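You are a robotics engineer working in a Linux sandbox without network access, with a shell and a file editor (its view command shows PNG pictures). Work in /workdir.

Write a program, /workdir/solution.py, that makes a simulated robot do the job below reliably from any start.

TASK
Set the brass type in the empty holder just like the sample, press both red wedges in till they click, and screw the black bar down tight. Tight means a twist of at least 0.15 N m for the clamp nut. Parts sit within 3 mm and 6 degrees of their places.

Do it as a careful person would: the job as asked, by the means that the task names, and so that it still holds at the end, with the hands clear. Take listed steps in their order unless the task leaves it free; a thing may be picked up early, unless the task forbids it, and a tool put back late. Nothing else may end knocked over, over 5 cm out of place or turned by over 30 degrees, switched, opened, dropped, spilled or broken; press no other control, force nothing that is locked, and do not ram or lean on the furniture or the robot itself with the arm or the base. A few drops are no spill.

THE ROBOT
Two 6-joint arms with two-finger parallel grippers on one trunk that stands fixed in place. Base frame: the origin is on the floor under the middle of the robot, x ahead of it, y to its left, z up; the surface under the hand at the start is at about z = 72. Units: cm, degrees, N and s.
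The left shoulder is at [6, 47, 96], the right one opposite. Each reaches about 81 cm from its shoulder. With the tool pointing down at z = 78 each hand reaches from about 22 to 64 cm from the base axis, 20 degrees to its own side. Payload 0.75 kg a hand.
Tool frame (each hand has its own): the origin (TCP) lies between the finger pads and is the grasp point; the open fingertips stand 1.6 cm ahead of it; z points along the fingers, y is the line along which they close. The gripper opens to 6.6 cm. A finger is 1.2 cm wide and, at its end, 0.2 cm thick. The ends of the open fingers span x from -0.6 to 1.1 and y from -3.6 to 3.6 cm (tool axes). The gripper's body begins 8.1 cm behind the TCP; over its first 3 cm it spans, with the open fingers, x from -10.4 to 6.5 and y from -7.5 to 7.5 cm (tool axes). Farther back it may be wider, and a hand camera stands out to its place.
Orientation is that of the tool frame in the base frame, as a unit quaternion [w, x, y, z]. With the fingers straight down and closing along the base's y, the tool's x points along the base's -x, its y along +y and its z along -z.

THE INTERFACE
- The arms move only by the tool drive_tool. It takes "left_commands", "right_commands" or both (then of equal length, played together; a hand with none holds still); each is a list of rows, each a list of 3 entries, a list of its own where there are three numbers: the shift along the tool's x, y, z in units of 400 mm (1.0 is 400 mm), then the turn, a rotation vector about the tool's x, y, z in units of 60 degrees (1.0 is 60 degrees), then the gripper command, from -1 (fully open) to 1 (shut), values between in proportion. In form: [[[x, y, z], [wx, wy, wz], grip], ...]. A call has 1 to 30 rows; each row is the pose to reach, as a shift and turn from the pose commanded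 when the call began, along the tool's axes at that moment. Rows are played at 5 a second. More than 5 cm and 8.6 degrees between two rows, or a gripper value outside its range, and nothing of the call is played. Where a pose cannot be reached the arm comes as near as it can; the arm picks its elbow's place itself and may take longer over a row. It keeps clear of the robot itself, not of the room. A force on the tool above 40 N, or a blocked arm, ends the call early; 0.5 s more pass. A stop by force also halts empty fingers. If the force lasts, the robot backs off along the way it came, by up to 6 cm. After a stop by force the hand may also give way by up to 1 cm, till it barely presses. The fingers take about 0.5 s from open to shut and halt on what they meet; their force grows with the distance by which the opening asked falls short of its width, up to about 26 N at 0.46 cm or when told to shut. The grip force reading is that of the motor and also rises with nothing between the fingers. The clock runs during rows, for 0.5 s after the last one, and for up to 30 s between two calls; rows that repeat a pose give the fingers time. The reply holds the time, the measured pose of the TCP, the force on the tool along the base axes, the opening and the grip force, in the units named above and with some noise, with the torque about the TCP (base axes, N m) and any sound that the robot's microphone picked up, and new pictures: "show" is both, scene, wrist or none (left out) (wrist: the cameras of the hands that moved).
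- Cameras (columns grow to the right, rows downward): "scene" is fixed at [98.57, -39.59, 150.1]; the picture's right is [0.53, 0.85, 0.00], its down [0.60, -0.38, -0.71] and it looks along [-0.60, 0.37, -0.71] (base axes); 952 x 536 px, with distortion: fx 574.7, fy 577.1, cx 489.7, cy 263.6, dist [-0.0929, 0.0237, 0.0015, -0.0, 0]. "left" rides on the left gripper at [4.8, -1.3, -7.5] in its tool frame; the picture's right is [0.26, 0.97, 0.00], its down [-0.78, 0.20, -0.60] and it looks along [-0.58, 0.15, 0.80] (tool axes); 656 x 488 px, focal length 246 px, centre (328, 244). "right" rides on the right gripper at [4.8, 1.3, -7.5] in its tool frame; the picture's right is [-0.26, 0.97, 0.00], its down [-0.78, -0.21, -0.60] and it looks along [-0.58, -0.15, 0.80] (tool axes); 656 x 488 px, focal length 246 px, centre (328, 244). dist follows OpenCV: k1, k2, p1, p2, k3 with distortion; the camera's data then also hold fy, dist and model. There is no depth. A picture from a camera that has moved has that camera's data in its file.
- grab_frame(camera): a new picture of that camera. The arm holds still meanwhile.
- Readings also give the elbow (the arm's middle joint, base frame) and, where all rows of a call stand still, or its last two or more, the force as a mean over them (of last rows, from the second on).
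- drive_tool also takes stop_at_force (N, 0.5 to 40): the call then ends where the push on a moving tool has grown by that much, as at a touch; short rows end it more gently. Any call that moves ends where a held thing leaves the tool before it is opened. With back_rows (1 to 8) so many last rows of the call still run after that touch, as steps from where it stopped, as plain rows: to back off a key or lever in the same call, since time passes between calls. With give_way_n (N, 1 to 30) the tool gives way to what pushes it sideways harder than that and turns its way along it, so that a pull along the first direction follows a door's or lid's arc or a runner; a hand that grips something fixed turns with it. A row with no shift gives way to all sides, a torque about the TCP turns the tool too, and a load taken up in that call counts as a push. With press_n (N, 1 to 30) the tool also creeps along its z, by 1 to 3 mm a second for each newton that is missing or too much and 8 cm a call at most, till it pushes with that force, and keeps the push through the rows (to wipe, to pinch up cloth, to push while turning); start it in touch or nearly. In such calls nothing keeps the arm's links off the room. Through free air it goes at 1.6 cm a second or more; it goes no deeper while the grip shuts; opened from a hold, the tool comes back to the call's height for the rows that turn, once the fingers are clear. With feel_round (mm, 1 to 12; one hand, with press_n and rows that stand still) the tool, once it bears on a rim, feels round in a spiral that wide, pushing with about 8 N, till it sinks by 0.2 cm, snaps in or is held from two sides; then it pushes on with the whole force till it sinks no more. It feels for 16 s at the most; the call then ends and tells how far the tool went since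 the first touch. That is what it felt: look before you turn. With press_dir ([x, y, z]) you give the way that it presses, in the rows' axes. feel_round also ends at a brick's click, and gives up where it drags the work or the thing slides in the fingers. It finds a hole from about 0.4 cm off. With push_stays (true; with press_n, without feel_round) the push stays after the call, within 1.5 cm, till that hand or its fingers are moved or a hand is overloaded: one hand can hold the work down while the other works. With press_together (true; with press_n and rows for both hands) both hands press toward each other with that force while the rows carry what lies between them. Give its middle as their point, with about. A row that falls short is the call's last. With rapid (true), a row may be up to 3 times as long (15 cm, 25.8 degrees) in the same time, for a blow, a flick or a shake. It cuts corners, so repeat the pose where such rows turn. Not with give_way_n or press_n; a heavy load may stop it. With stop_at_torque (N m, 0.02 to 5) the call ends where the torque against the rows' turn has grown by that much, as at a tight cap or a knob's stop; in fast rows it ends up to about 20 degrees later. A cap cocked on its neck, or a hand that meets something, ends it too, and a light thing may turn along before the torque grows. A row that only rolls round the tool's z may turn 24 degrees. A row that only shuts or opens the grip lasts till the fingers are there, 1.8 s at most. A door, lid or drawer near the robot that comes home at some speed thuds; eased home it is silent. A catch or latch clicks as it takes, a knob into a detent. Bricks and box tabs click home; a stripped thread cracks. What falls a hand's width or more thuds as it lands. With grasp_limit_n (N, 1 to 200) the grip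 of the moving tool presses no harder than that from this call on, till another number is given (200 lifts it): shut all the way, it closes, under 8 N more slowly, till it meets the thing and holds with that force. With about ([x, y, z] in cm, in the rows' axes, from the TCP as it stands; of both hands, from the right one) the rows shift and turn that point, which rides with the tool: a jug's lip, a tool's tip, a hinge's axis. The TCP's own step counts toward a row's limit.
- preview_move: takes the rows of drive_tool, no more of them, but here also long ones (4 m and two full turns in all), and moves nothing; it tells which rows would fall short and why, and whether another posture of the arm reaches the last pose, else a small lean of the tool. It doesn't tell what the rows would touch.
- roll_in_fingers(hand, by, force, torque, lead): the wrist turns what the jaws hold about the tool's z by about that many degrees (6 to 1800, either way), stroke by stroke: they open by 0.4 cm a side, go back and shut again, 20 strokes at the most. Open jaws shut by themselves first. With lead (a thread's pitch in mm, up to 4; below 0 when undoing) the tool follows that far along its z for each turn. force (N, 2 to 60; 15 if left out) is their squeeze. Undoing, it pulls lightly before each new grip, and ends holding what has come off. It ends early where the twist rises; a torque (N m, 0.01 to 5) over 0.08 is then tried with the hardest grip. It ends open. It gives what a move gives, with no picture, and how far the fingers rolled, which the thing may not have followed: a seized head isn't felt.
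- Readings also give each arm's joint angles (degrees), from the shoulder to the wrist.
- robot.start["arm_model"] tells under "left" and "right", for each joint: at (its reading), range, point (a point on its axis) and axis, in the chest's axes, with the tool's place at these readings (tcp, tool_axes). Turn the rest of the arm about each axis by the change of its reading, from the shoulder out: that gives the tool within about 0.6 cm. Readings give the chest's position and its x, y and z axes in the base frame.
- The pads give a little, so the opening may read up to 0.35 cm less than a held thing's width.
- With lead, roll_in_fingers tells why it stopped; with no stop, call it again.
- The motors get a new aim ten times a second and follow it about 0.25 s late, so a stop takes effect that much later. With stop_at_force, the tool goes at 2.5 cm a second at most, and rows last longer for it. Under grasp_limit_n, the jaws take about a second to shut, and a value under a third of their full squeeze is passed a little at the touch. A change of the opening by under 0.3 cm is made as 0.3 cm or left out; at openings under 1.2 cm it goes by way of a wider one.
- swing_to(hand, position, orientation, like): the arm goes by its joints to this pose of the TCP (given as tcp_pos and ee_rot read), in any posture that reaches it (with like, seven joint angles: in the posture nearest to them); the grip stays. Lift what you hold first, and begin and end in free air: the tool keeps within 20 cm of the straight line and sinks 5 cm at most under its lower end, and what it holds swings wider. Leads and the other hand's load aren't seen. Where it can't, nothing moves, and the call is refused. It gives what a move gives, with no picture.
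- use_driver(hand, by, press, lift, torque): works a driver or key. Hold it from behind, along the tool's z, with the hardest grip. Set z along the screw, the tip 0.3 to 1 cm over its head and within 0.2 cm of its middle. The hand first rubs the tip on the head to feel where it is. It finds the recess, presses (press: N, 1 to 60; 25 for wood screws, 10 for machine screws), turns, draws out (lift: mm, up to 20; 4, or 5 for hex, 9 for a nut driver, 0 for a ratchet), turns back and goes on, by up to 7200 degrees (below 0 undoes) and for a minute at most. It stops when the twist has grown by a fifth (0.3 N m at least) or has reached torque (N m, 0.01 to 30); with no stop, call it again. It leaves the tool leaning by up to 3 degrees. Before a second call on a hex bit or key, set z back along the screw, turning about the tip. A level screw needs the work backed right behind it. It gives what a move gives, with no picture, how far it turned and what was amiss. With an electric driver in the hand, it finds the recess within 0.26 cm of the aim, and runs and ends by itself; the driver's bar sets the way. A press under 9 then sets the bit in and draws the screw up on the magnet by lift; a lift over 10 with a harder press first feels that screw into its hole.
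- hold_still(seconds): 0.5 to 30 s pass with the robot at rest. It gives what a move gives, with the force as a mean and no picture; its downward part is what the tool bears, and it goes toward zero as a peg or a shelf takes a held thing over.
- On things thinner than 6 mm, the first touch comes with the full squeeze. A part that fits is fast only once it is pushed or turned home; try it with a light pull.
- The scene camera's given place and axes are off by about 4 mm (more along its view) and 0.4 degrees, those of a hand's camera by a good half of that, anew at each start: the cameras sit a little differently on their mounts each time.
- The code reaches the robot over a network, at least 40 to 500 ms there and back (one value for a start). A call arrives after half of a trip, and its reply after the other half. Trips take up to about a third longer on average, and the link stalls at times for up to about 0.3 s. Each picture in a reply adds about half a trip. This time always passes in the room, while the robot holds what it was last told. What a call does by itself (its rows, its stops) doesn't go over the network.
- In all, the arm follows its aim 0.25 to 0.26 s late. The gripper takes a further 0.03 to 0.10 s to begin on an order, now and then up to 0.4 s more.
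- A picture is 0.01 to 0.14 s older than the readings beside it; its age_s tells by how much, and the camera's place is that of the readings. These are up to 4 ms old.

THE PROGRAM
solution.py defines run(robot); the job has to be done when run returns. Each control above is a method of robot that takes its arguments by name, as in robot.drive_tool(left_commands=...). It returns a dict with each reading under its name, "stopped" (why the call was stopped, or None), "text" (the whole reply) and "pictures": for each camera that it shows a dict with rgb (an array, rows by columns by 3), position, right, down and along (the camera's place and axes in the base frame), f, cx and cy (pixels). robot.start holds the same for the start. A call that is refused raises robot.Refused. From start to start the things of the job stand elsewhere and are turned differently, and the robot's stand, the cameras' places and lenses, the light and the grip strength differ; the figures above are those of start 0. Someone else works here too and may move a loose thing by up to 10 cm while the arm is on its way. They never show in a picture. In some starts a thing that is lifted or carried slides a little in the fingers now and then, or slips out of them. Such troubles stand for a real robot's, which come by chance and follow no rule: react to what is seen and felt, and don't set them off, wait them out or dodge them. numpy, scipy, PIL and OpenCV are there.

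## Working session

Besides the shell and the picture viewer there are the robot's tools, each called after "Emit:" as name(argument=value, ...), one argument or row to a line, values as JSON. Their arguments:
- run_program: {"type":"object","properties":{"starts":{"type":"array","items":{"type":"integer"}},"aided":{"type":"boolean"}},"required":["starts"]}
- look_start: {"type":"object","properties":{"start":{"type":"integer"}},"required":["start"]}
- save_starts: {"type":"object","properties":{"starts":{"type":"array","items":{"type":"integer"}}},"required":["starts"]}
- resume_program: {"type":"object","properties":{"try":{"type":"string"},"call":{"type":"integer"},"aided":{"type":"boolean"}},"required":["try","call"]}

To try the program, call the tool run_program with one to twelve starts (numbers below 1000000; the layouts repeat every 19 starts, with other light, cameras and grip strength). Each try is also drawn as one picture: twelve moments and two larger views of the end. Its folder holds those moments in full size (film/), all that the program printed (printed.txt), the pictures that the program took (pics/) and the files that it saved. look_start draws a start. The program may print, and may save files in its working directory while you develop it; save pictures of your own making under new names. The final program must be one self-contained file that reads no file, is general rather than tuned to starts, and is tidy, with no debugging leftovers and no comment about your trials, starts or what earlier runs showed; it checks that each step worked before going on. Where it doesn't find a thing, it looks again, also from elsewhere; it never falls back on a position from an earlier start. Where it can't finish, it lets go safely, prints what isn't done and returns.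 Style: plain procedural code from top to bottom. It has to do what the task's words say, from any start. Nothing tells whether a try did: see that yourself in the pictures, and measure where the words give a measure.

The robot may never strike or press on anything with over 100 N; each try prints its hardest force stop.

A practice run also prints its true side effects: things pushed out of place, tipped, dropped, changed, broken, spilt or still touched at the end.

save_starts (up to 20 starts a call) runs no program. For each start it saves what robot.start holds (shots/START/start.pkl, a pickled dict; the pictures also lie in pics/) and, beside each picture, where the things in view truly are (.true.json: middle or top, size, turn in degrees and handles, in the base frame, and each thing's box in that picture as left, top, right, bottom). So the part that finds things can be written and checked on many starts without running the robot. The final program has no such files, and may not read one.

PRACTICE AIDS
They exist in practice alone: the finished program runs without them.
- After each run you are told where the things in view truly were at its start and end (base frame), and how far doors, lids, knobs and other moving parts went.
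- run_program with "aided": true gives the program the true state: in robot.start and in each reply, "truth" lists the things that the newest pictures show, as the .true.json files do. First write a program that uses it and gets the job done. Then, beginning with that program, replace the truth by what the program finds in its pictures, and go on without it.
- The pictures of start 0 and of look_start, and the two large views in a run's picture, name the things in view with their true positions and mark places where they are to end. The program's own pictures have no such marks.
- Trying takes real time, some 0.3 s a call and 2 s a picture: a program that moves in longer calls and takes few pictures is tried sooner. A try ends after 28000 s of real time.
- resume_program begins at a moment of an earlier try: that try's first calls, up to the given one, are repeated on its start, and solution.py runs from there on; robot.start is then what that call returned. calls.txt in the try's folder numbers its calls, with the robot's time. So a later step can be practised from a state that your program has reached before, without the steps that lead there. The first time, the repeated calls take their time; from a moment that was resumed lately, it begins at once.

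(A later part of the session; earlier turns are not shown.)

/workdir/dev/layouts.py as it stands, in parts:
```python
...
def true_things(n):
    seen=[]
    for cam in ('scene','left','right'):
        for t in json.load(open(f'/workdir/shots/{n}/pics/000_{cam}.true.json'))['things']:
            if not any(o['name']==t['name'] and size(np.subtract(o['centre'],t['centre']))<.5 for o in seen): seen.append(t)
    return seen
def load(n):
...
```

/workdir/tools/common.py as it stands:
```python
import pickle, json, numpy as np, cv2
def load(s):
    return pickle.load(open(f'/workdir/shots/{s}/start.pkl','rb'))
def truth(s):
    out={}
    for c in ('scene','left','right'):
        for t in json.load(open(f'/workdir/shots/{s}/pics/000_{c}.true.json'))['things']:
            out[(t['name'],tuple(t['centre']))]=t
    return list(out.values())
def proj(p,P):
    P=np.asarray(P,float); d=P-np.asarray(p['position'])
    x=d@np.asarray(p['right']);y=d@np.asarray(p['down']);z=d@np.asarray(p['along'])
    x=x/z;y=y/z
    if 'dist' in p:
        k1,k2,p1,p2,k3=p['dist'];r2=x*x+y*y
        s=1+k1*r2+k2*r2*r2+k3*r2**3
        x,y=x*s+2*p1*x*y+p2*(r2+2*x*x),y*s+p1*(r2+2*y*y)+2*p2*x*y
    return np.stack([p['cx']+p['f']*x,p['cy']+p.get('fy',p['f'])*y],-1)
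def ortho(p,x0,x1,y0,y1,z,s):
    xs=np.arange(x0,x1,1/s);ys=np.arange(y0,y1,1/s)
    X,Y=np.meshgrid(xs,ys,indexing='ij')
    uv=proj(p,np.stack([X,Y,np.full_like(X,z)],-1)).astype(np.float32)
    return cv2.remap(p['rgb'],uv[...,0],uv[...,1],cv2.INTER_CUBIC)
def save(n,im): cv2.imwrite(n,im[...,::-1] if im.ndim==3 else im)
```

```bash
cd /workdir && cat src/80_rows.py src/90_clamp.py dev/harness.py build.py
```

```text
# ---------------------------------------------------------------- the rows of type

def read_sample():
    """The places of all types in the holder, row by row, as the sample shows them."""
    points = carry(state.sample, np.vstack([grid(x, x, -7, 6, FLOOR + GLYPH_TOP, 1)[0] for x in (-ROW_X, ROW_X)]))
    x, y = state.sample[:2, 3]
    weights, letters = np.ones(len(points)), []
    for _ in range(8):
        view, shown = look(points, weights, 19)
        weights *= 1 - .7 * shown
        for find in spot_faces(view, list(GLYPHS), FLOOR, (x - 7, x + 7, y - 11, y + 11)):
            find.place = carry(inverse(state.sample), find.pose[:3, 3])
            same = [old for old in letters if size(old.place - find.place) < 1.2]
            if abs(abs(find.place[0]) - ROW_X) < 1.2 and all(old.match < find.match for old in same):
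                letters = [old for old in letters if size(old.place - find.place) >= 1.2] + [find]
        slots, whole = [], True
        for row_x in (ROW_X, -ROW_X):
            row = sorted((find for find in letters if find.place[0] * row_x > 0), key=lambda find: find.place[1])
            widths = np.array([WIDTH[find.kind] for find in row])
            places = np.cumsum(widths) - widths / 2 - CHANNEL_END
            whole &= abs(2 * CHANNEL_END - widths.sum() - WIDTH["wedge"]) < .6 and all(find.match > .8 for find in row)
            whole = whole and np.ptp(places - [find.place[1] for find in row]) < .45
            slots += [Record(kind=find.kind, x=row_x, y=place, part=None,
                             yaw=90 * np.sign((inverse(state.sample) @ find.pose)[1, 0])) for find, place in zip(row, places)]
        if whole:
            return slots
    raise Trouble("the sample could not be read")


def leaning(slot, lean, y, inward=0., lift=0., yaw=None):
    """A type's pose in its channel, tipped over one edge of its foot, which lies by the wall."""
    side = np.sign(lean) or 1
    edge = shift(slot.x + side * (CHANNEL_HALF - .06 - FOOT_TOP * np.sin(np.radians(abs(lean))) - inward), y, FLOOR + lift)
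    return edge @ turn(1, lean) @ shift(-side * FOOT_HALF) @ turn(2, slot.yaw if yaw is None else yaw)


def slim_obstacles(x):
    """The obstacles, with the types in one row shortened: fingers may brush along these."""
    return [(pose, half - (0, .2 * (abs(pose[0, 3] - x) < .5 and pose[2, 3] > RIM), 0)) for pose, half in obstacles()]


def ways_into_row(slot, hand, tools, widths):
    """Ways to bring a type into its row, and what each costs with each grasp.

    Held across the row, a type is slid home in the hand. Otherwise it is let go short of its place.
    """
    boxes, across = obstacles(), abs(tools[:, 1, 1]) > .95
    ways, costs = [], []
    for yaw, lean, ahead in itertools.product((slot.yaw, -slot.yaw)[:1 + (slot.kind == "flower")], (-16, -24, 16), (.6, 1.3)):
        entry = pose_costs(hand, leaning(slot, lean, slot.y + ahead, .6, .3, yaw) @ tools, widths, boxes) + ahead
        for rest, short in itertools.product(np.sign(lean) * np.array([0, 5, 9]), (0, ahead)):
            some = np.flatnonzero(np.isfinite(entry) & (across | (short > 0)))
            last = leaning(slot, rest, slot.y + short, yaw=yaw) @ tools[some]
            cost = np.full(len(tools), np.inf)
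            cost[some] = entry[some] / 2 + abs(rest) / 8 + 3 * (short > 0) + (
                pose_costs(hand, last, widths[some] + .5, boxes, 0) if short else pose_costs(hand, last, widths[some], slim_obstacles(slot.x), 0)) / 2
            ways.append(Record(yaw=yaw, lean=lean, ahead=ahead, rest=rest, short=short))
            costs.append(cost)
    return ways, np.array(costs)


def choose_way(part, ways_for, first_pose):
    """Carries a part over the start of its best way, looks how it is held, and chooses the way anew."""
    ways, costs = ways_for(part.hand, part.grasp[None], np.array([part.width]))
    way = ways[costs.argmin()]
    hover(part.hand, first_pose(way) @ part.grasp)
    see_in_hand(part, over_holder=True)
    ways, costs = ways_for(part.hand, part.grasp[None], np.array([part.width]))
    say('way', way, ways[costs.argmin()], float(costs.min()))  # DEV
    return ways[costs.argmin()] if np.isfinite(costs.min()) else way


def set_type(slot):
    ways_for = functools.partial(ways_into_row, slot)
    part = fetch(slot.kind, lambda *grasp: ways_for(*grasp)[1].min(0))
    hand = part.hand
    way = choose_way(part, ways_for, lambda way: leaning(slot, way.lean, slot.y + way.ahead, .6, .35, way.yaw))
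    side = np.sign(way.lean)
    entry = leaning(slot, way.lean, slot.y + way.ahead, .6, .35, way.yaw) @ part.grasp
    move(hand, [shift(z=2.) @ entry, entry])
    say('entry', gap(entry @ inverse(part.grasp), tool_now(hand) @ inverse(part.grasp)))  # DEV
    poses = [leaning(slot, way.lean, slot.y + way.ahead, 0, .3, way.yaw), leaning(slot, way.lean, slot.y + way.ahead, yaw=way.yaw),
             leaning(slot, way.rest, slot.y + way.ahead, yaw=way.yaw)]
    move(hand, [pose @ part.grasp for pose in poses], 4., [(2 * side, 0, 0), (2 * side, 0, -3), (side, 0, -3)])
    say('down', gap(poses[-1], tool_now(hand) @ inverse(part.grasp)), state.opening[hand])  # DEV
    last = leaning(slot, way.rest, slot.y + way.short, yaw=way.yaw)
    if not way.short:
        move(hand, [last @ part.grasp] * 2, 4., [(0, 0, 0), (0, -4, -1)], rest=2)
        say('slid', gap(last, tool_now(hand) @ inverse(part.grasp)))  # DEV
    ease(hand)
    let_go(part, .6 if way.short else PLAY)
    rise(hand)
    part.placed, part.pose, slot.part = True, leaning(slot, 0, slot.y + way.short, yaw=way.yaw), part
    set_jaws(hand, FULL_OPENING, 2)
    for _ in range(2):
        view = snap(hand)
        sight_holder(view, part.pose[:3, 3])
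        pose, share, count = fit_part([view], part.kind, part.pose, np.array([.3, .4, .2, 3, 5, 3]), others=obstacles(part),
                                      reaches=(10, 6, 3, 2), silhouette=CONTRAST)
        say('placed', slot.kind, gap(leaning(slot, 0, slot.y, yaw=way.yaw), pose), share, count)  # DEV
        if pose[1, 3] - slot.y < .25:
            break
        part.pose = leaning(slot, 0, pose[1, 3], yaw=way.yaw)
        hand = shove(part, -90, pose[1, 3] - slot.y, 2.)
        set_jaws(hand, FULL_OPENING, 2)


def ways_for_wedge(x, hand, tools, widths):
    boxes = [(pose, half - (0, .2 * (abs(pose[0, 3] - x) < .5 and pose[2, 3] > RIM), 0)) for pose, half in obstacles()]
    ways, costs, some = [], [], np.flatnonzero(widths == 2 * WEDGE_HALF)
    for yaw, lean in itertools.product((-90, 90), (0, -6, -12, -18)):
        ways.append(shift(x - WEDGE_HALF, 6.05, FLOOR) @ turn(1, lean) @ shift(WEDGE_HALF) @ turn(2, yaw))
        costs.append(np.full(len(tools), np.inf))
        costs[-1][some] = pose_costs(hand, ways[-1] @ tools[some], widths[some], boxes, 0) + abs(lean) / 6
    return ways, np.array(costs)


# ---------------------------------------------------------------- the bar and its nuts

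BAR_SEAT, NUT_SEAT = RIM, RIM + BAR_TOP


def ways_onto_studs(kind, y, hand, tools, widths):
    """Poses of the bar or a nut just on its studs, and what each costs with each grasp."""
    ways = shift(0, y, STUD_TOP - .8) @ turn(2, np.arange(90, 450, 180 if kind == "bar" else 15))
    tools = ways[:, None] @ tools
    return ways, pose_costs(hand, tools, widths + .8, obstacles(), .05) + sight_costs(hand, tools)


def feel_down(part, goal, reach):
    """Lowers the bar or a nut onto the studs, circling and swivelling so that their tips find the holes."""
    hand, phase = part.hand, state.random.uniform(0, 7, 2)
    angles, depths = np.arange(26) * 1.1, np.linspace(.95, .25, 26)
    yaws = np.sin(.62 * angles + phase[1]) * np.linspace(.1, 1.3, 26)**2 * (part.kind == "bar")
    steps = np.c_[reach * np.cos(angles + phase[0]), reach * np.sin(angles + phase[0]), depths, 0 * yaws, 0 * yaws, yaws]
    move(hand, [shift(z=1.2) @ goal @ part.grasp], 6.)
    move(hand, list(nudged(goal, steps) @ part.grasp) + [shift(z=.2) @ goal @ part.grasp], 5.5 * reach, rest=2)


def plan_stroke(y, without):
    """A hand, and its poses along the longest turn that it can give a nut at the foot of a stud."""
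    best, boxes = (0, None, None), obstacles(without)
    for hand, tilt in itertools.product(HANDS, np.arange(-45, 46, 7.5)):
        tools = turn(2, -np.arange(0, 540, 7.5)) @ turn(1, 180 + tilt) @ frame(-TIP)
        low, high = (shift(0, y, level + .75) @ tools for level in (NUT_SEAT, STUD_TOP))
        costs = np.maximum(*(pose_costs(hand, poses, 2 * NUT_RADIUS + 1, boxes, .05) for poses in (low, high)))
        costs[1:][abs(np.diff(joints_for(hand, low), axis=0)).max(1) > 20] = np.inf
        for first, count in itertools.product(range(48), range(4, 22)):
            score = count / (count + 12) / (1 + costs[first:first + count + 1].max() / 6)
            if score > best[0]:
                best = (score, hand, shift(0, y, .75) @ tools[first:first + count + 1])
    if not best[0]:
        raise Trouble("no hand can turn the nut")
    return best[1:]

# ================= dev harness
import pickle, time, traceback, os, sys
LOG = []
class Spy:
    def __init__(self, robot):
        self.r = robot; self.start = robot.start; self.Refused = robot.Refused; self.n = 0; self.tag = ''
    def __getattr__(self, name):
        def call(**kw):
            r = getattr(self.r, name)(**kw); self.n += 1
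            e = {k: v for k, v in r.items() if k != 'pictures'}
            e['pictures'] = {c: {k: (cv2.imencode('.png', v, [cv2.IMWRITE_PNG_COMPRESSION, 1])[1] if k == 'rgb' else v) for k, v in p.items()} for c, p in (r.get('pictures') or {}).items()}
            e.update(name=name, n=self.n, tag=self.tag, kw={k: v for k, v in kw.items() if not k.endswith('commands')},
                     moved=[k[:-9] for k in kw if k.endswith('commands')], rows=max([len(v) for k, v in kw.items() if k.endswith('commands')] + [0]),
                     aim0=dict(state.aim), values=state.values.copy(), load=dict(state.load), asked=dict(state.asked))
            if LOG: LOG[-1]['aim'] = dict(state.aim)
            LOG.append(e); return r
        return call
def say(*a):
    with open('say.txt', 'a') as f: print('%4d %6.1f' % (state.robot.n, state.reply['clock']), *[np.round(x, 2) if isinstance(x, (np.ndarray, float)) else x for x in a], file=f)
def dump():
    if LOG: LOG[-1]['aim'] = dict(state.aim)
    keep = {k: v for k, v in vars(state).items() if k not in ('robot',)}
    pickle.dump((LOG, keep), open('log.pkl', 'wb'))
def checkpoint(name):
    keep = {k: v for k, v in vars(state).items() if k not in ('robot',)}
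    pickle.dump(keep, open('cp_%s.pkl' % name, 'wb')); say('checkpoint', name)
def restore(robot, path):
    vars(state).update(pickle.load(open(path, 'rb'))); state.robot = robot; take_readings(robot.start)
def run(robot):
    np.set_printoptions(linewidth=200, suppress=True)
    try: main(Spy(robot))
    except Exception:
        print(traceback.format_exc()[-900:])
    finally: dump()
def start_up(robot):
    begin(robot)
    state.parts, state.random, state.numbers = [], np.random.default_rng(0), iter(range(10000))
    _, state.sample = spot_holder(state.scene, np.eye(4), True)
    state.sample_boxes = [box(state.sample, (-5.3, -12.6, 0), (5.3, 12.6, 1.9)), box(state.sample, (-4.1, -11.8, 0), (4.1, 11.8, 4.6))]
    for h in HANDS:
        reset_aim(h)
        sight_camera(make_view(robot.start['pictures'][h], h), ((22, 0), (5, 0), (3, 3)))
    calibrate()
def truth_of(name):
    r = state.robot.grab_frame(camera='scene')
    return [(t['centre'], t['yaw'], t['tilt']) for t in r.get('truth', []) if name in t['name']]
def heard():
    t = state.reply['text']; return t[t.index('heard'):][:40].split('\n')[0] if 'heard' in t else ''
def rel(name):
    r = state.robot.grab_frame(camera='scene')
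    return ' '.join('%s y%d t%d' % (t['centre'], t['yaw'], t['tilt']) for t in r.get('truth', []) if name in t['name'])
def felt(hand):
    r = state.reply; return np.array(r.get(hand + '_mean force', r[hand + '_ft_force'])), np.array(r[hand + '_wrist_torque'])
import sys,glob
parts=sorted(glob.glob('/workdir/src/*.py'))
text=''.join(open(p).read() for p in parts)
open('/workdir/dev/core.py','w').write(text)
for extra in sys.argv[1:]: text+='\n'+open(extra).read()
if len(sys.argv)>1: open('/workdir/solution.py','w').write(text)
```

```bash
cd /workdir && grep -n -A1 "^def \|^[A-Z_, ]* = " src/30_camera.py src/40_calibrate.py | grep -v "^--" | cut -c1-190 | grep "def \|\"\"\"\|^src/..[a-z_]*.py:[0-9]*:[A-Z]"; sed -n '/^def begin/,$p' src/40_calibrate.py; cat dev/t24.py; cat dev/e5.py; cat dev/layouts.py; cat s.sh; cat dev/show.py
```

```text
src/30_camera.py:4:MOUNT = {"left": frame((4.765, -1.275, -7.44), Rotation.from_matrix(
src/30_camera.py:9:FINGER = np.array([[1.75, -.35, .8, -.1, .2], [-2.7, -.8, 1.65, .3, 1.75], [-3.9, -1, 2.4, .4, 2.4],
src/30_camera.py:13:def finger_corners(opening, side):
src/30_camera.py:18:def make_view(picture, hand=None):
src/30_camera.py:38:def snap(hand):
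src/30_camera.py:43:def project(view, points, pose=None):
src/30_camera.py:56:def sample(image, pixels):
src/30_camera.py:61:def in_sight(view, pixels, margin=4):
src/30_camera.py:68:def on_plane(pose, rays, height=0.):
src/30_camera.py:73:def box(pose, low, high):
src/30_camera.py-74-    """A solid box: the pose of its middle and its half sizes."""
src/30_camera.py:78:def behind(eye, points, boxes, margin=-.01):
src/30_camera.py-79-    """Which points are hidden from the eye by any of the boxes."""
src/30_camera.py:90:def edge_points(corners, colour, spacing=.25, closed=True):
src/30_camera.py-91-    """Rows of point, direction and the colour that grows toward the left, along a line of corners."""
src/30_camera.py:101:def rectangle(x0, x1, y0, y1, z):
src/30_camera.py:105:def circle(x, y, z, radius, count=24):
src/30_camera.py:109:def grid(x0, x1, y0, y1, z, spacing):
src/30_camera.py:115:STEP, LINE, ANY = 0, 1, 2
src/30_camera.py:116:CONTRAST = (.55, .45, .45, ANY)
src/30_camera.py:119:def find_edges(view, pose, edges, reach):
src/30_camera.py-120-    """Searches across each edge. Gives its pixel, the normal there and the strength found."""
src/30_camera.py:143:def prism_edges(outline, low, high, eye, colour, spacing=.12):
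src/30_camera.py-144-    """The edges of an upright prism that face the eye: its outline against the room, and its creases."""
src/30_camera.py:160:def carry_edges(pose, edges):
src/40_calibrate.py:4:TABLE_HEIGHT = 72.
src/40_calibrate.py:5:HOLDER_X, HOLDER_Y, RIM, FLOOR = 4.8, 12.03, 1.82, 1.2
src/40_calibrate.py:6:ROW_X, CHANNEL_HALF, CHANNEL_END = 2.54, 1.46, 6.96
src/40_calibrate.py:7:STUD_Y, STUD_RADIUS, STUD_TOP = 10.2, .3, 4.5
src/40_calibrate.py:8:MAP_SCALE = 5
src/40_calibrate.py:9:MAP = grid(-26, 26, -55, 60, 0., 1 / MAP_SCALE)
src/40_calibrate.py:12:SPREAD = np.r_[3, 3, .2, .05, .05, 3, .5, .5, .6, .4, .4, .4,
src/40_calibrate.py:14:POSE_NOISE = np.array([.06, .06, .05, .2, .2, .2])
src/40_calibrate.py:17:def holder_boxes(pose=np.eye(4)):
src/40_calibrate.py:28:def holder_edges(eye):
src/40_calibrate.py-29-    """The holder's outline, its channels and the red marks, as they show from the eye."""
src/40_calibrate.py:47:def build_model(values):
src/40_calibrate.py:56:def likeness(picture, pattern):
src/40_calibrate.py:61:def spot_holder(scene, middle, filled):
src/40_calibrate.py-62-    """Finds a bright plate with two red spots at one end, empty or with two rows of brass."""
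src/40_calibrate.py:81:def table_texture(view):
src/40_calibrate.py-82-    """The table's paint as seen from above, and where it shows."""
src/40_calibrate.py:93:def match_texture(view, reference, reach, half=12):
src/40_calibrate.py-94-    """Pairs of table points: where the view puts a patch of paint, and where the scene camera does."""
src/40_calibrate.py:111:def sight_camera(view, rounds, others=()):
src/40_calibrate.py-112-    """Moves a view's pose to fit the table's paint and the holder's edges, and keeps that evidence."""
src/40_calibrate.py:149:def calibrate():
src/40_calibrate.py-150-    """Fits the arms' errors, the cameras' errors and the holder's place to all the evidence."""
src/40_calibrate.py:176:def begin(robot):
def begin(robot):
    vars(state).clear()
    state.robot, state.evidence = robot, []
    state.joints, state.opening, state.aim = {}, {}, {}
    state.load, state.asked = dict.fromkeys(HANDS, 0.), dict.fromkeys(HANDS, FULL_OPENING)
    take_readings(robot.start)
    state.scene = make_view(robot.start["pictures"]["scene"])
    state.scene_given = state.scene.pose
    score, state.site = spot_holder(state.scene, shift(50, 0, TABLE_HEIGHT), filled=False)
    state.values = np.zeros(len(SPREAD))
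    state.model = build_model(state.values)
    state.scene.pose = state.model.scene
    sight_camera(state.scene, ((0, 4), (0, 2), (0, 2)))
    calibrate()
    return score

from layouts import *
core.say=lambda *a:None
def chain(p,goal,direct=True):
    out='';pose=p.pose
    for i in range(4):
        t0=time.time();pl=plan_grasp(p,goal,direct);direct=True
        out+='%s%.0f%s%s%s>'%(pl.hand[0],pl.cost,'R'*(pl.play<1),'D'*int(p.kind in GLYPHS and abs(pl.grasp[:2,1]).max()<.95),'(%.0fs)'%(time.time()-t0)*(time.time()-t0>8))
        if pl.stop is None: break
        p.pose=pl.stop
    return out[:-1],pl
for n in map(int,sys.argv[1:]):
    load(n);line='%2d'%n
    for s in slots()[:6]:
        p=next(p for p in state.parts if p.kind==s.kind and not p.placed)
        c,pl=chain(p,lambda h,t,w:ways_into_row(s,h,t,w)[1].min(0));line+=' '+s.kind[0]+':'+c;p.hand=pl.hand
        ways,costs=ways_into_row(s,pl.hand,pl.grasp[None],np.array([pl.width]));w=ways[costs.argmin()];p.hand=None
        line+='[%d,%d,%.1f q%.0f]'%(w.lean,w.rest,w.short,joints_for(pl.hand,leaning(s,w.rest,s.y+w.short,yaw=w.yaw)@pl.grasp)[1])
        p.placed=True
        if w.short:
            p.pose=leaning(s,0,s.y+w.short);t0=time.time()
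            try: h,t=shove_pose(p,-90,w.short);line+='{%s z%.1f q%.0f %.0fs}'%(h[0],carry(t,TIP)[2]-FLOOR,joints_for(h,t)[1],time.time()-t0)
            except Trouble: line+='{X}'
        p.pose=leaning(s,0,s.y)
    print(line,flush=True)
def main(robot):
    restore(robot, '/workdir/runs/010_start0/cp_survey.pkl')
    robot.tag = 'sample'
    state.slots = read_sample(); say([(s.kind, s.x, round(s.y, 2), s.yaw) for s in state.slots])
    for i, slot in enumerate(state.slots):
        checkpoint('slot%d' % i)
        robot.tag = 'type%d' % i; t0 = time.time()
        set_type(slot); say('time', time.time() - t0)
    checkpoint("rows")
from lg import *
import json
NAMES={'clamp bar':'bar','red wedge':'wedge','clamp nut':'nut','flower type':'flower'}
class R:
    def __init__(s,st): s.start=st
def true_things(n):
    seen=[]
    for cam in ('scene','left','right'):
        for t in json.load(open(f'/workdir/shots/{n}/pics/000_{cam}.true.json'))['things']:
            if not any(o['name']==t['name'] and size(np.subtract(o['centre'],t['centre']))<.5 for o in seen): seen.append(t)
    return seen
def load(n):
    st=pickle.load(open(f'/workdir/shots/{n}/start.pkl','rb'));begin(R(st))
    state.parts, state.random = [], np.random.default_rng(0)
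    _, state.sample = spot_holder(state.scene, np.eye(4), True)
    state.sample_boxes = [box(state.sample, (-5.3, -12.6, 0), (5.3, 12.6, 1.9)), box(state.sample, (-4.1, -11.8, 0), (4.1, 11.8, 4.6))]
    site=inverse(nudged(state.site,state.values[:6]))
    for t in true_things(n):
        kind=NAMES.get(t['name']) or (t['name'][7].upper() if t['name'].startswith('letter') else None)
        if not kind: continue
        c=carry(site,t['centre'])*(1,1,0);pose=frame(c)@turn(2,t['yaw'])
        if kind=='wedge' and t['tilt']>45: pose=pose@turn(2,180)@resting_poses('wedge')[1]
        state.parts.append(Record(kind=kind,pose=pose,hand=None,placed=False,up=pose[:3,2],truth=t))
def slots():
    out=[]
    for x,row in ((ROW_X,['K','E','E','P','S','flower']),(-ROW_X,['W','A','R','M','flower'])):
        w=np.array([WIDTH[k] for k in row])
        out+=[Record(kind=k,x=x,y=y,yaw=-90,part=None) for k,y in zip(row,np.cumsum(w)-w/2-CHANNEL_END)]
    return out
def fill():
    for s in slots():
        p=next((p for p in state.parts if p.kind==s.kind and not p.placed),None)
        if p is None: p=Record(kind=s.kind,hand=None);state.parts.append(p)
        p.placed=True;p.pose=leaning(s,0,s.y)
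#!/bin/bash
# s.sh [run] : the say log of the latest (or given) run
d=${1:-$(ls -d /workdir/runs/* | tail -1)}; [ -d "$d" ] || d=/workdir/runs/$1
sed 's/np.float64//g; s/namespace//g; s/  */ /g' $d/say.txt | cut -c1-170
"""show.py run n1 n2 ... : crops of wrist pictures nearest after these calls"""
from lg import *
L=openlog(sys.argv[1]);ims=[]
for a in sys.argv[2:]:
    e=[e for e in L if set(e.get('pictures') or ())-{'scene'} and e['n']>=int(a)][0];v=viewof(e);ims.append(cv2.resize(v.image[40:300,170:490],None,fx=1.5,fy=1.5,interpolation=cv2.INTER_CUBIC).clip(0,255).astype(np.uint8));cv2.putText(ims[-1],str(e['n']),(5,25),0,.8,(0,255,0),2)
n=min(len(ims),3)
while len(ims)%n: ims.append(ims[0]*0)
save('/workdir/v/m.png',np.vstack([np.hstack(ims[i:i+n]) for i in range(0,len(ims),n)]))
```

```bash
cd /workdir; cat dev/lg.py; cat dev/e7.py | head -80; ls runs | tail -5
```

```text
import sys,pickle,time; sys.path[:0]=['/workdir/dev','/workdir/tools']
from core import *; import core
from common import save
np.set_printoptions(linewidth=200,suppress=True,precision=2)
def openlog(d):
    L,S=pickle.load(open(f'/workdir/runs/{d}/log.pkl','rb'));vars(state).update(S)
    for e in L:
        if 'left_tcp_pos' in e: take_readings(e);e['q']=dict(state.joints)
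    return L
def viewof(e,h=None,model=True):
    h=h or [c for c in e['pictures'] if c!='scene'][0];p=dict(e['pictures'][h]);p['rgb']=cv2.imdecode(p['rgb'],1)
    if h=='scene':
        v=make_view(p);v.pose=state.model.scene;return v
    take_readings(e);state.load=dict(e['load']);return make_view(p,h)
def overlay(v,kind,poses,c,half=50,k=4):
    x0,y0=np.clip(np.round(c).astype(int)-half,0,np.array(v.image.shape[1::-1])-2*half)
    im=cv2.resize(v.image[y0:y0+2*half,x0:x0+2*half],None,fx=k,fy=k,interpolation=cv2.INTER_CUBIC).clip(0,255).astype(np.uint8)
    for pose,col in zip(poses,[(0,255,0),(0,255,255),(255,255,0),(255,0,255)]):
        e=part_edges(kind,carry(inverse(pose),v.pose[:3,3]))
        for p in project(v,carry(pose,e[:,:3])): cv2.circle(im,tuple(((p-[x0,y0]+.5)*k).astype(int)),1,col,-1)
    return im
def at(L,n):
    e=[e for e in L if set(e.get('pictures') or ())-{'scene'} and e['n']>=n][0];state.values=e['values'];state.model=build_model(state.values);return viewof(e)
def sheet(ims,n=3,name='m'):
    n=min(len(ims),n)
    while len(ims)%n: ims.append(ims[0]*0)
    save('/workdir/v/%s.png'%name,np.vstack([np.hstack(ims[i:i+n]) for i in range(0,len(ims),n)]))
def cp(run,name): return pickle.load(open(f'/workdir/runs/{run}/cp_{name}.pkl','rb'))
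def count(kind): return sum(p.kind == kind for p in state.parts)
def trials(kind, y, n):
    part = fetch(kind, lambda hand, tools, widths: ways_onto_studs(kind, y, hand, tools, widths)[1].min(0)); hand = part.hand
    ways, costs = ways_onto_studs(kind, y, hand, part.grasp[None], np.array([part.width])); goal = ways[costs.argmin()]
    hover(hand, goal @ part.grasp); see_in_hand(part, True); checkpoint(kind)
    for k in range(n + 5):
        feel_down(part, goal, .1); h = heard(); f = felt(hand); z = (tool_now(hand) @ inverse(part.grasp))[2, 3]; g = part.grasp
        see_in_hand(part, True); tops = carry(part.pose, [(-STUD_Y, 0, 0), (STUD_Y, 0, 0)] if kind == 'bar' else [(0, 0, 0)])[:, 2]
        say('TRY', kind, float(z), tops, gap(goal, part.pose), h, *f, rel(kind)[-60:]); part.grasp = g
        if k >= n - 1 and tops.max() < STUD_TOP - .25: break
        if kind == 'nut': checkpoint('nut%d' % k); return
        move(hand, [shift(z=1.6) @ tool_now(hand)], 4.); see_in_hand(part, True)
    if kind == 'nut': return
    move(hand, [shift(z=-.2) @ goal @ part.grasp], 4.)
    ease(hand); let_go(part, .8); h = heard(); rise(hand); set_jaws(hand, 6.6); snap(hand); part.placed = True; say('released', h, rel(kind))
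    return part
def main(robot):
    start_up(robot)
    survey(lambda: count('bar') and count('nut') > 1, np.array([-8, -20, 2.]))
    for hand in HANDS: take_stock(look(grid(0, 0, -10, 10, 2, 2)[0], np.ones(11), 20, [hand])[0])
    checkpoint('survey')
    trials('bar', 0, 6).pose = shift(z=RIM) @ turn(2, 90)
    checkpoint('nuts')
    trials('nut', -STUD_Y, 1)
    checkpoint('screw')
025_start3
026_start3
027_start3
028_start3
029_start3
```

```bash
cd /workdir && ls dev; cat dev/e6.py; cat dev/e9.py | head -60; sed -n 1,40p src/30_camera.py | cut -c1-170; sed -n 17,27p src/40_calibrate.py
```

```text
core.py
e1.py
e10.py
e2.py
e3.py
e4.py
e5.py
e6.py
e7.py
e8.py
e9.py
harness.py
layouts.py
lg.py
mock.py
show.py
t1.py
t10.py
t11.py
t12.py
t13.py
t14.py
t15.py
t16.py
t17.py
t18.py
t19.py
t2.py
t20.py
t21.py
t22.py
t23.py
t24.py
t25.py
t26.py
t27.py
t28.py
t29.py
t3.py
t4.py
t5.py
t6.py
t7.py
t8.py
t9.py
def main(robot):
    restore(robot, '/workdir/runs/017_start0/cp_press.pkl')
    part = [p for p in state.parts if p.kind == 'wedge' and p.placed][0]; part.pose = shift(-ROW_X, 6.13, FLOOR) @ turn(2, 90)
    hand, tool = poke_pose(carry(part.pose, (0, 0, WEDGE_TOP)), part); state.asked[hand] = 0
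    say('poke', hand, np.degrees(np.arccos(-tool[2, 2])))
    hover(hand, tool); move(hand, [shift(z=1) @ tool]); settle(hand, shift(z=1) @ tool)
    for f in (0, 3, 6, 9, 12, 15, 20, 25, 30):
        move(hand, [tool], 6., [(0, 0, -f)], rest=3); h = heard(); say(f, gap(tool, tool_now(hand)), h, *felt(hand), rel('wedge')[30:])
        if h: break
    rise(hand); set_jaws(hand, 6.6); snap(hand); say(rel('wedge'))
    checkpoint('wedges')
def main(robot):
    restore(robot, '/workdir/runs/025_start3/cp_s15.pkl')
    y = -STUD_Y; part = [p for p in state.parts if p.kind == 'nut' and p.placed][0]
    hand, tools = plan_stroke(y, part); level = 2.55
    def tq(): return float(np.array(state.reply[hand + '_wrist_torque']) @ tool_now(hand)[:3, 2])
    base = shift(z=level) @ tools[4]
    def at(a): return shift(0, y) @ turn(2, -a) @ shift(0, -y) @ base
    move(hand, [shift(z=level) @ t for t in tools[1:5]]); set_jaws(hand, 0, 3)
    for a in range(4, 41, 4):
        move(hand, [at(a)], 8., rest=0); t = tq()
        say('A', a, state.opening[hand], gap(at(a) @ frame(TIP), tool_now(hand) @ frame(TIP)), '%.3f' % t, heard(), rel('nut')[-16:])
    for lim in (.1, .15, .2, .25, .3, .4):
        set_jaws(hand, 3.2, 3); move(hand, [at(0)]); set_jaws(hand, 0, 3); t0 = tq()
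        ok = play(hand, aims_for(hand, joints_for(hand, np.array([at(a) for a in range(2, 31, 2)]))), stop_at_torque=lim)
        r = [e for e in LOG if e['name'] == 'drive_tool'][-1]
        say('L', lim, '%.3f' % t0, r['stopped'], r['right_wrist_torque'], state.opening[hand], gap(at(0) @ frame(TIP), tool_now(hand) @ frame(TIP)), heard(), rel('nut')[-16:])

# ---------------------------------------------------------------- cameras and edges

MOUNT = {"left": frame((4.765, -1.275, -7.44), Rotation.from_matrix(
             np.transpose([[.2553, .9669, 0], [-.7757, .2047, -.597], [-.577, .1525, .8024]])).as_matrix()),
         "right": frame((4.765, 1.275, -7.44), Rotation.from_matrix(
             np.transpose([[-.2553, .9669, 0], [-.7757, -.2047, -.597], [-.577, -.1525, .8024]])).as_matrix())}
# A finger's cross-sections: height along the tool, its span in x, and its span outward from the opening.
FINGER = np.array([[1.75, -.35, .8, -.1, .2], [-2.7, -.8, 1.65, .3, 1.75], [-3.9, -1, 2.4, .4, 2.4],
                   [-4.7, -1.1, 2.65, .5, 2.7], [-5.7, -1.2, 2.55, .5, 2.7], [-7, -1.2, 2.1, .5, 2.7]])


def finger_corners(opening, side):
    return np.array([[(x, side * (y + opening / 2), z) for x, y in ((x0, y0), (x1, y0), (x1, y1), (x0, y1))]
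                     for z, x0, x1, y0, y1 in FINGER])


def make_view(picture, hand=None):
    view = Record(hand=hand, image=picture["rgb"].astype(np.float32), dist=picture.get("dist"),
                  focal=np.array([picture["f"], picture.get("fy", picture["f"])]),
                  centre=np.array([picture["cx"], picture["cy"]]) - .5)
    view.hidden = np.zeros(view.image.shape[:2], np.uint8)
    if hand is None:
        axes = np.transpose([picture["right"], picture["down"], picture["along"]])
        view.pose = frame(picture["position"], Rotation.from_matrix(axes).as_matrix())
        return view
    view.joints, view.opening = state.joints[hand], state.opening[hand]
    view.pose = state.model.arms[hand].mount
    for side in (-1, 1):
        rings = project(view, finger_corners(view.opening, side)).clip(-3000, 3000).astype(np.int32)
        for pair in zip(rings, rings[1:]):
            cv2.fillConvexPoly(view.hidden, cv2.convexHull(np.vstack(pair)), 1)
    view.hidden = cv2.dilate(view.hidden, np.ones((9, 9), np.uint8))
    view.pose = tool_pose(hand, view.joints) @ view.pose
    return view


def snap(hand):
    play(hand, [state.aim[hand]], show="wrist")
    return make_view(state.reply["pictures"][hand], hand)
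def holder_boxes(pose=np.eye(4)):
    inner, outer = ROW_X - CHANNEL_HALF, ROW_X + CHANNEL_HALF
    spans = [((-HOLDER_X, -HOLDER_Y, 0), (HOLDER_X, HOLDER_Y, FLOOR)), ((-inner, -HOLDER_Y, 0), (inner, HOLDER_Y, RIM))]
    for side in (-1, 1):
        x0, x1 = sorted((side * outer, side * HOLDER_X))
        y0, y1 = sorted((side * CHANNEL_END, side * HOLDER_Y))
        spans += [((x0, -HOLDER_Y, 0), (x1, HOLDER_Y, RIM)), ((-HOLDER_X, y0, 0), (HOLDER_X, y1, RIM)),
                  ((-STUD_RADIUS, side * STUD_Y - STUD_RADIUS, 0), (STUD_RADIUS, side * STUD_Y + STUD_RADIUS, STUD_TOP))]
    return [box(pose, *span) for span in spans]
```

```bash
cd /workdir && python build.py && cat > dev/t30.py <<'E'
from layouts import *
import collections
for n in (0,1,2,3,9,14):
    print(n, sorted(collections.Counter(t['name'] for t in true_things(n)).items()))
E
cd dev && python t30.py | cut -c1-700; grep -l "heard: snap" ../runs/*/calls.txt | head; python - <<'E'
import pickle,glob
for f in sorted(glob.glob('/workdir/runs/01[5-8]*/log.pkl')):
    import sys; sys.path[:0]=['/workdir/dev']
    L,S=pickle.load(open(f,'rb'))
    for e in L:
        if 'heard' in e['text']: print(f,e['n'],{k:v for k,v in e.items() if 'hear' in k or 'sound' in k or k=='stopped'},e['text'][e['text'].index('heard')-30:][:120].replace('\n','|'))
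E
```

```text
0 [('clamp bar', 1), ('clamp nut', 2), ('flower type', 2), ('letter a type', 1), ('letter e type', 2), ('letter k type', 1), ('letter m type', 1), ('letter p type', 1), ('letter r type', 1), ('letter s type', 1), ('letter w type', 1), ('red wedge', 2)]
1 [('clamp bar', 1), ('clamp nut', 2), ('flower type', 2), ('letter a type', 1), ('letter e type', 2), ('letter k type', 1), ('letter m type', 1), ('letter p type', 1), ('letter r type', 1), ('letter s type', 1), ('letter w type', 1), ('red wedge', 2)]
2 [('clamp bar', 1), ('clamp nut', 2), ('flower type', 2), ('letter a type', 1), ('letter e type', 2), ('letter k type', 1), ('letter m type', 1), ('letter p type', 1), ('letter r type', 1), ('letter s type', 1), ('letter w type', 1), ('red wedge', 2)]
3 [('clamp bar', 1), ('clamp nut', 2), ('flower type', 2), ('letter a type', 1), ('letter e type', 2), ('letter k type', 1), ('letter m type', 1), ('letter p type', 1), ('letter r type', 1), ('letter s type', 1), ('letter w type', 1), ('red wedge', 2)]
9 [('clamp bar', 1), ('clamp nut', 2), ('flower type', 2), ('letter a type', 1), ('letter e type', 2), ('letter k type', 1), ('letter m type', 1), ('letter p type', 1), ('letter r type', 1), ('letter s type', 1), ('letter w type', 1), ('red wedge', 2)]
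14 [('clamp bar', 1), ('clamp nut', 2), ('flower type', 2), ('letter a type', 1), ('letter e type', 2), ('letter k type', 1), ('letter m type', 1), ('letter p type', 1), ('letter r type', 1), ('letter s type', 1), ('letter w type', 1), ('red wedge', 2)]
/workdir/runs/018_start0/log.pkl 13 {'stopped': None, 'heard': 'snap'} 0, 0.0], [-0.0002, 0.0, 1.0]]|heard: snap
```

```bash
cd /workdir && cat dev/e8.py; ./s.sh 025_start3 | tail -12; ./s.sh 026_start3 | tail -8; python - <<'E'
import pickle,glob,collections
c=collections.Counter()
for f in sorted(glob.glob('/workdir/runs/02*/log.pkl')):
    import sys; sys.path[:0]=['/workdir/dev']
    L,S=pickle.load(open(f,'rb'))
    for e in L:
        if e.get('stopped'): c[e['stopped'][:90]]+=1
print(c)
E
```

```text
def main(robot):
    restore(robot, '/workdir/runs/019_start3/cp_nuts.pkl')
    y = -STUD_Y
    part = fetch('nut', lambda hand, tools, widths: ways_onto_studs('nut', y, hand, tools, widths)[1].min(0)); hand = part.hand
    ways, costs = ways_onto_studs('nut', y, hand, part.grasp[None], np.array([part.width])); goal = ways[costs.argmin()]
    hover(hand, goal @ part.grasp); see_in_hand(part, True); say(rel('nut')); checkpoint('nut')
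    for k in range(8):
        move(hand, [shift(z=1.2) @ goal @ part.grasp], 6.)
        settle(hand, shift(z=1.1) @ goal @ part.grasp, (.06, .06, .1))
        a = gap(goal, tool_now(hand) @ inverse(part.grasp))
        move(hand, [shift(z=.3) @ goal @ part.grasp], 3., rest=3); h = heard(); f = felt(hand)
        say('TRY', a[:3], gap(goal, tool_now(hand) @ inverse(part.grasp))[:3], h, *f, rel('nut')[-30:])
        checkpoint('try%d' % k)
        g = part.grasp
        see_in_hand(part, True); say(gap(goal, part.pose))
        part.grasp = g
        move(hand, [shift(z=1.2) @ tool_now(hand)], 4.); see_in_hand(part, True)
 116 452.4 S [ -0. -10.12 3.04] 0.85 2.06 2.06 [0.05 0.48] [0.02 0.66 0.44] [-0.02 0.04 0.12] 2, 75.5] y-91 t0
 118 459.2 checkpoint s18
 122 467.1 S [ -0.01 -10.11 3.04] 0.86 2.05 2.08 [0.09 0.5 ] [-0.17 0.39 0.66] [-0.05 0.04 0.18] 2, 75.5] y-92 t0
 124 473.9 checkpoint s19
 129 483.0 S [ -0. -10.12 3.05] 0.87 2.05 0.0 [0.09 1.47] [-0.02 -0.03 0.01] [ 0.01 -0.03 0.01] 2, 75.5] y-93 t0
 131 489.9 checkpoint s20
 136 499.1 S [ 0.02 -10.1 3.03] 0.88 2.05 0.0 [0.02 1.12] [-0.08 -0.19 0.02] [-0.01 0.01 -0.02] 2, 75.5] y-93 t0
 138 506.1 checkpoint s21
 142 514.0 S [ 0.01 -10.12 3.04] 0.88 2.05 2.08 [0.04 0.9 ] [0.02 1.12 0.63] [-0.01 0.01 0.17] 2, 75.5] y-94 t0
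 144 521.0 checkpoint s22
 148 528.9 S [ -0. -10.09 3.02] 0.88 2.05 2.08 [0.11 0.85] [-0.17 0.19 1.13] [ 0.15 -0.07 0.2 ] 2, 75.5] y-94 t0
 150 535.6 checkpoint s23
 20 433.3 A 36 2.04 [-0.21 -0.19 -0.1 -0.56 0.31 0.63] -0.288 2, 75.5] y-96 t0
 22 435.1 A 40 2.04 [-0.21 -0.18 -0.13 -0.54 0.31 0.91] -0.298 2, 75.5] y-99 t0
 28 443.6 L 0.1 -0.006 stopped in row 3 (right hand): the torque grew by the amount asked; the commanded pose is now the measured one [0.03, 0.01, -0.2] 2.04 [ 0.03 0. 0.
 34 451.3 L 0.15 0.063 stopped in row 3 (right hand): the torque grew by the amount asked; the commanded pose is now the measured one [0.11, -0.1, -0.16] 2.04 [ 0.04 0.03
 40 458.9 L 0.2 0.046 stopped in row 4 (right hand): the torque grew by the amount asked; the commanded pose is now the measured one [0.07, -0.1, -0.17] 2.04 [ 0.03 0.04 
 46 466.6 L 0.25 0.053 stopped in row 4 (right hand): the torque grew by the amount asked; the commanded pose is now the measured one [-0.01, 0.13, -0.12] 2.05 [ 0.04 0.0
 52 475.2 L 0.3 0.024 stopped in row 5 (right hand): the torque grew by the amount asked; the commanded pose is now the measured one [0.03, -0.03, -0.1] 2.05 [ 0.05 -0. 0
 57 485.1 L 0.4 0.000 None [0.06, 0.02, 0.12] 2.05 [ 0.04 0.02 0.11 -0.21 -0.23 -29.66] , 75.5] y-100 t0
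Counter({'stopped in row 21 (right hand): the held thing left the tool; the commanded pose is now th': 2, 'stopped in row 3 (right hand): the torque grew by the amount asked; the commanded pose is ': 2, 'stopped in row 4 (right hand): the torque grew by the amount asked; the commanded pose is ': 2, 'stopped in row 27 (right hand): the held thing left the tool; the commanded pose is now th': 1, 'stopped in row 20 (right hand): the held thing left the tool; the commanded pose is now th': 1, 'stopped in row 5 (right hand): the torque grew by the amount asked; the commanded pose is ': 1, 'stopped in row 2 (right hand): the force on the tool passed its limit at 40 N (the reading': 1})
```

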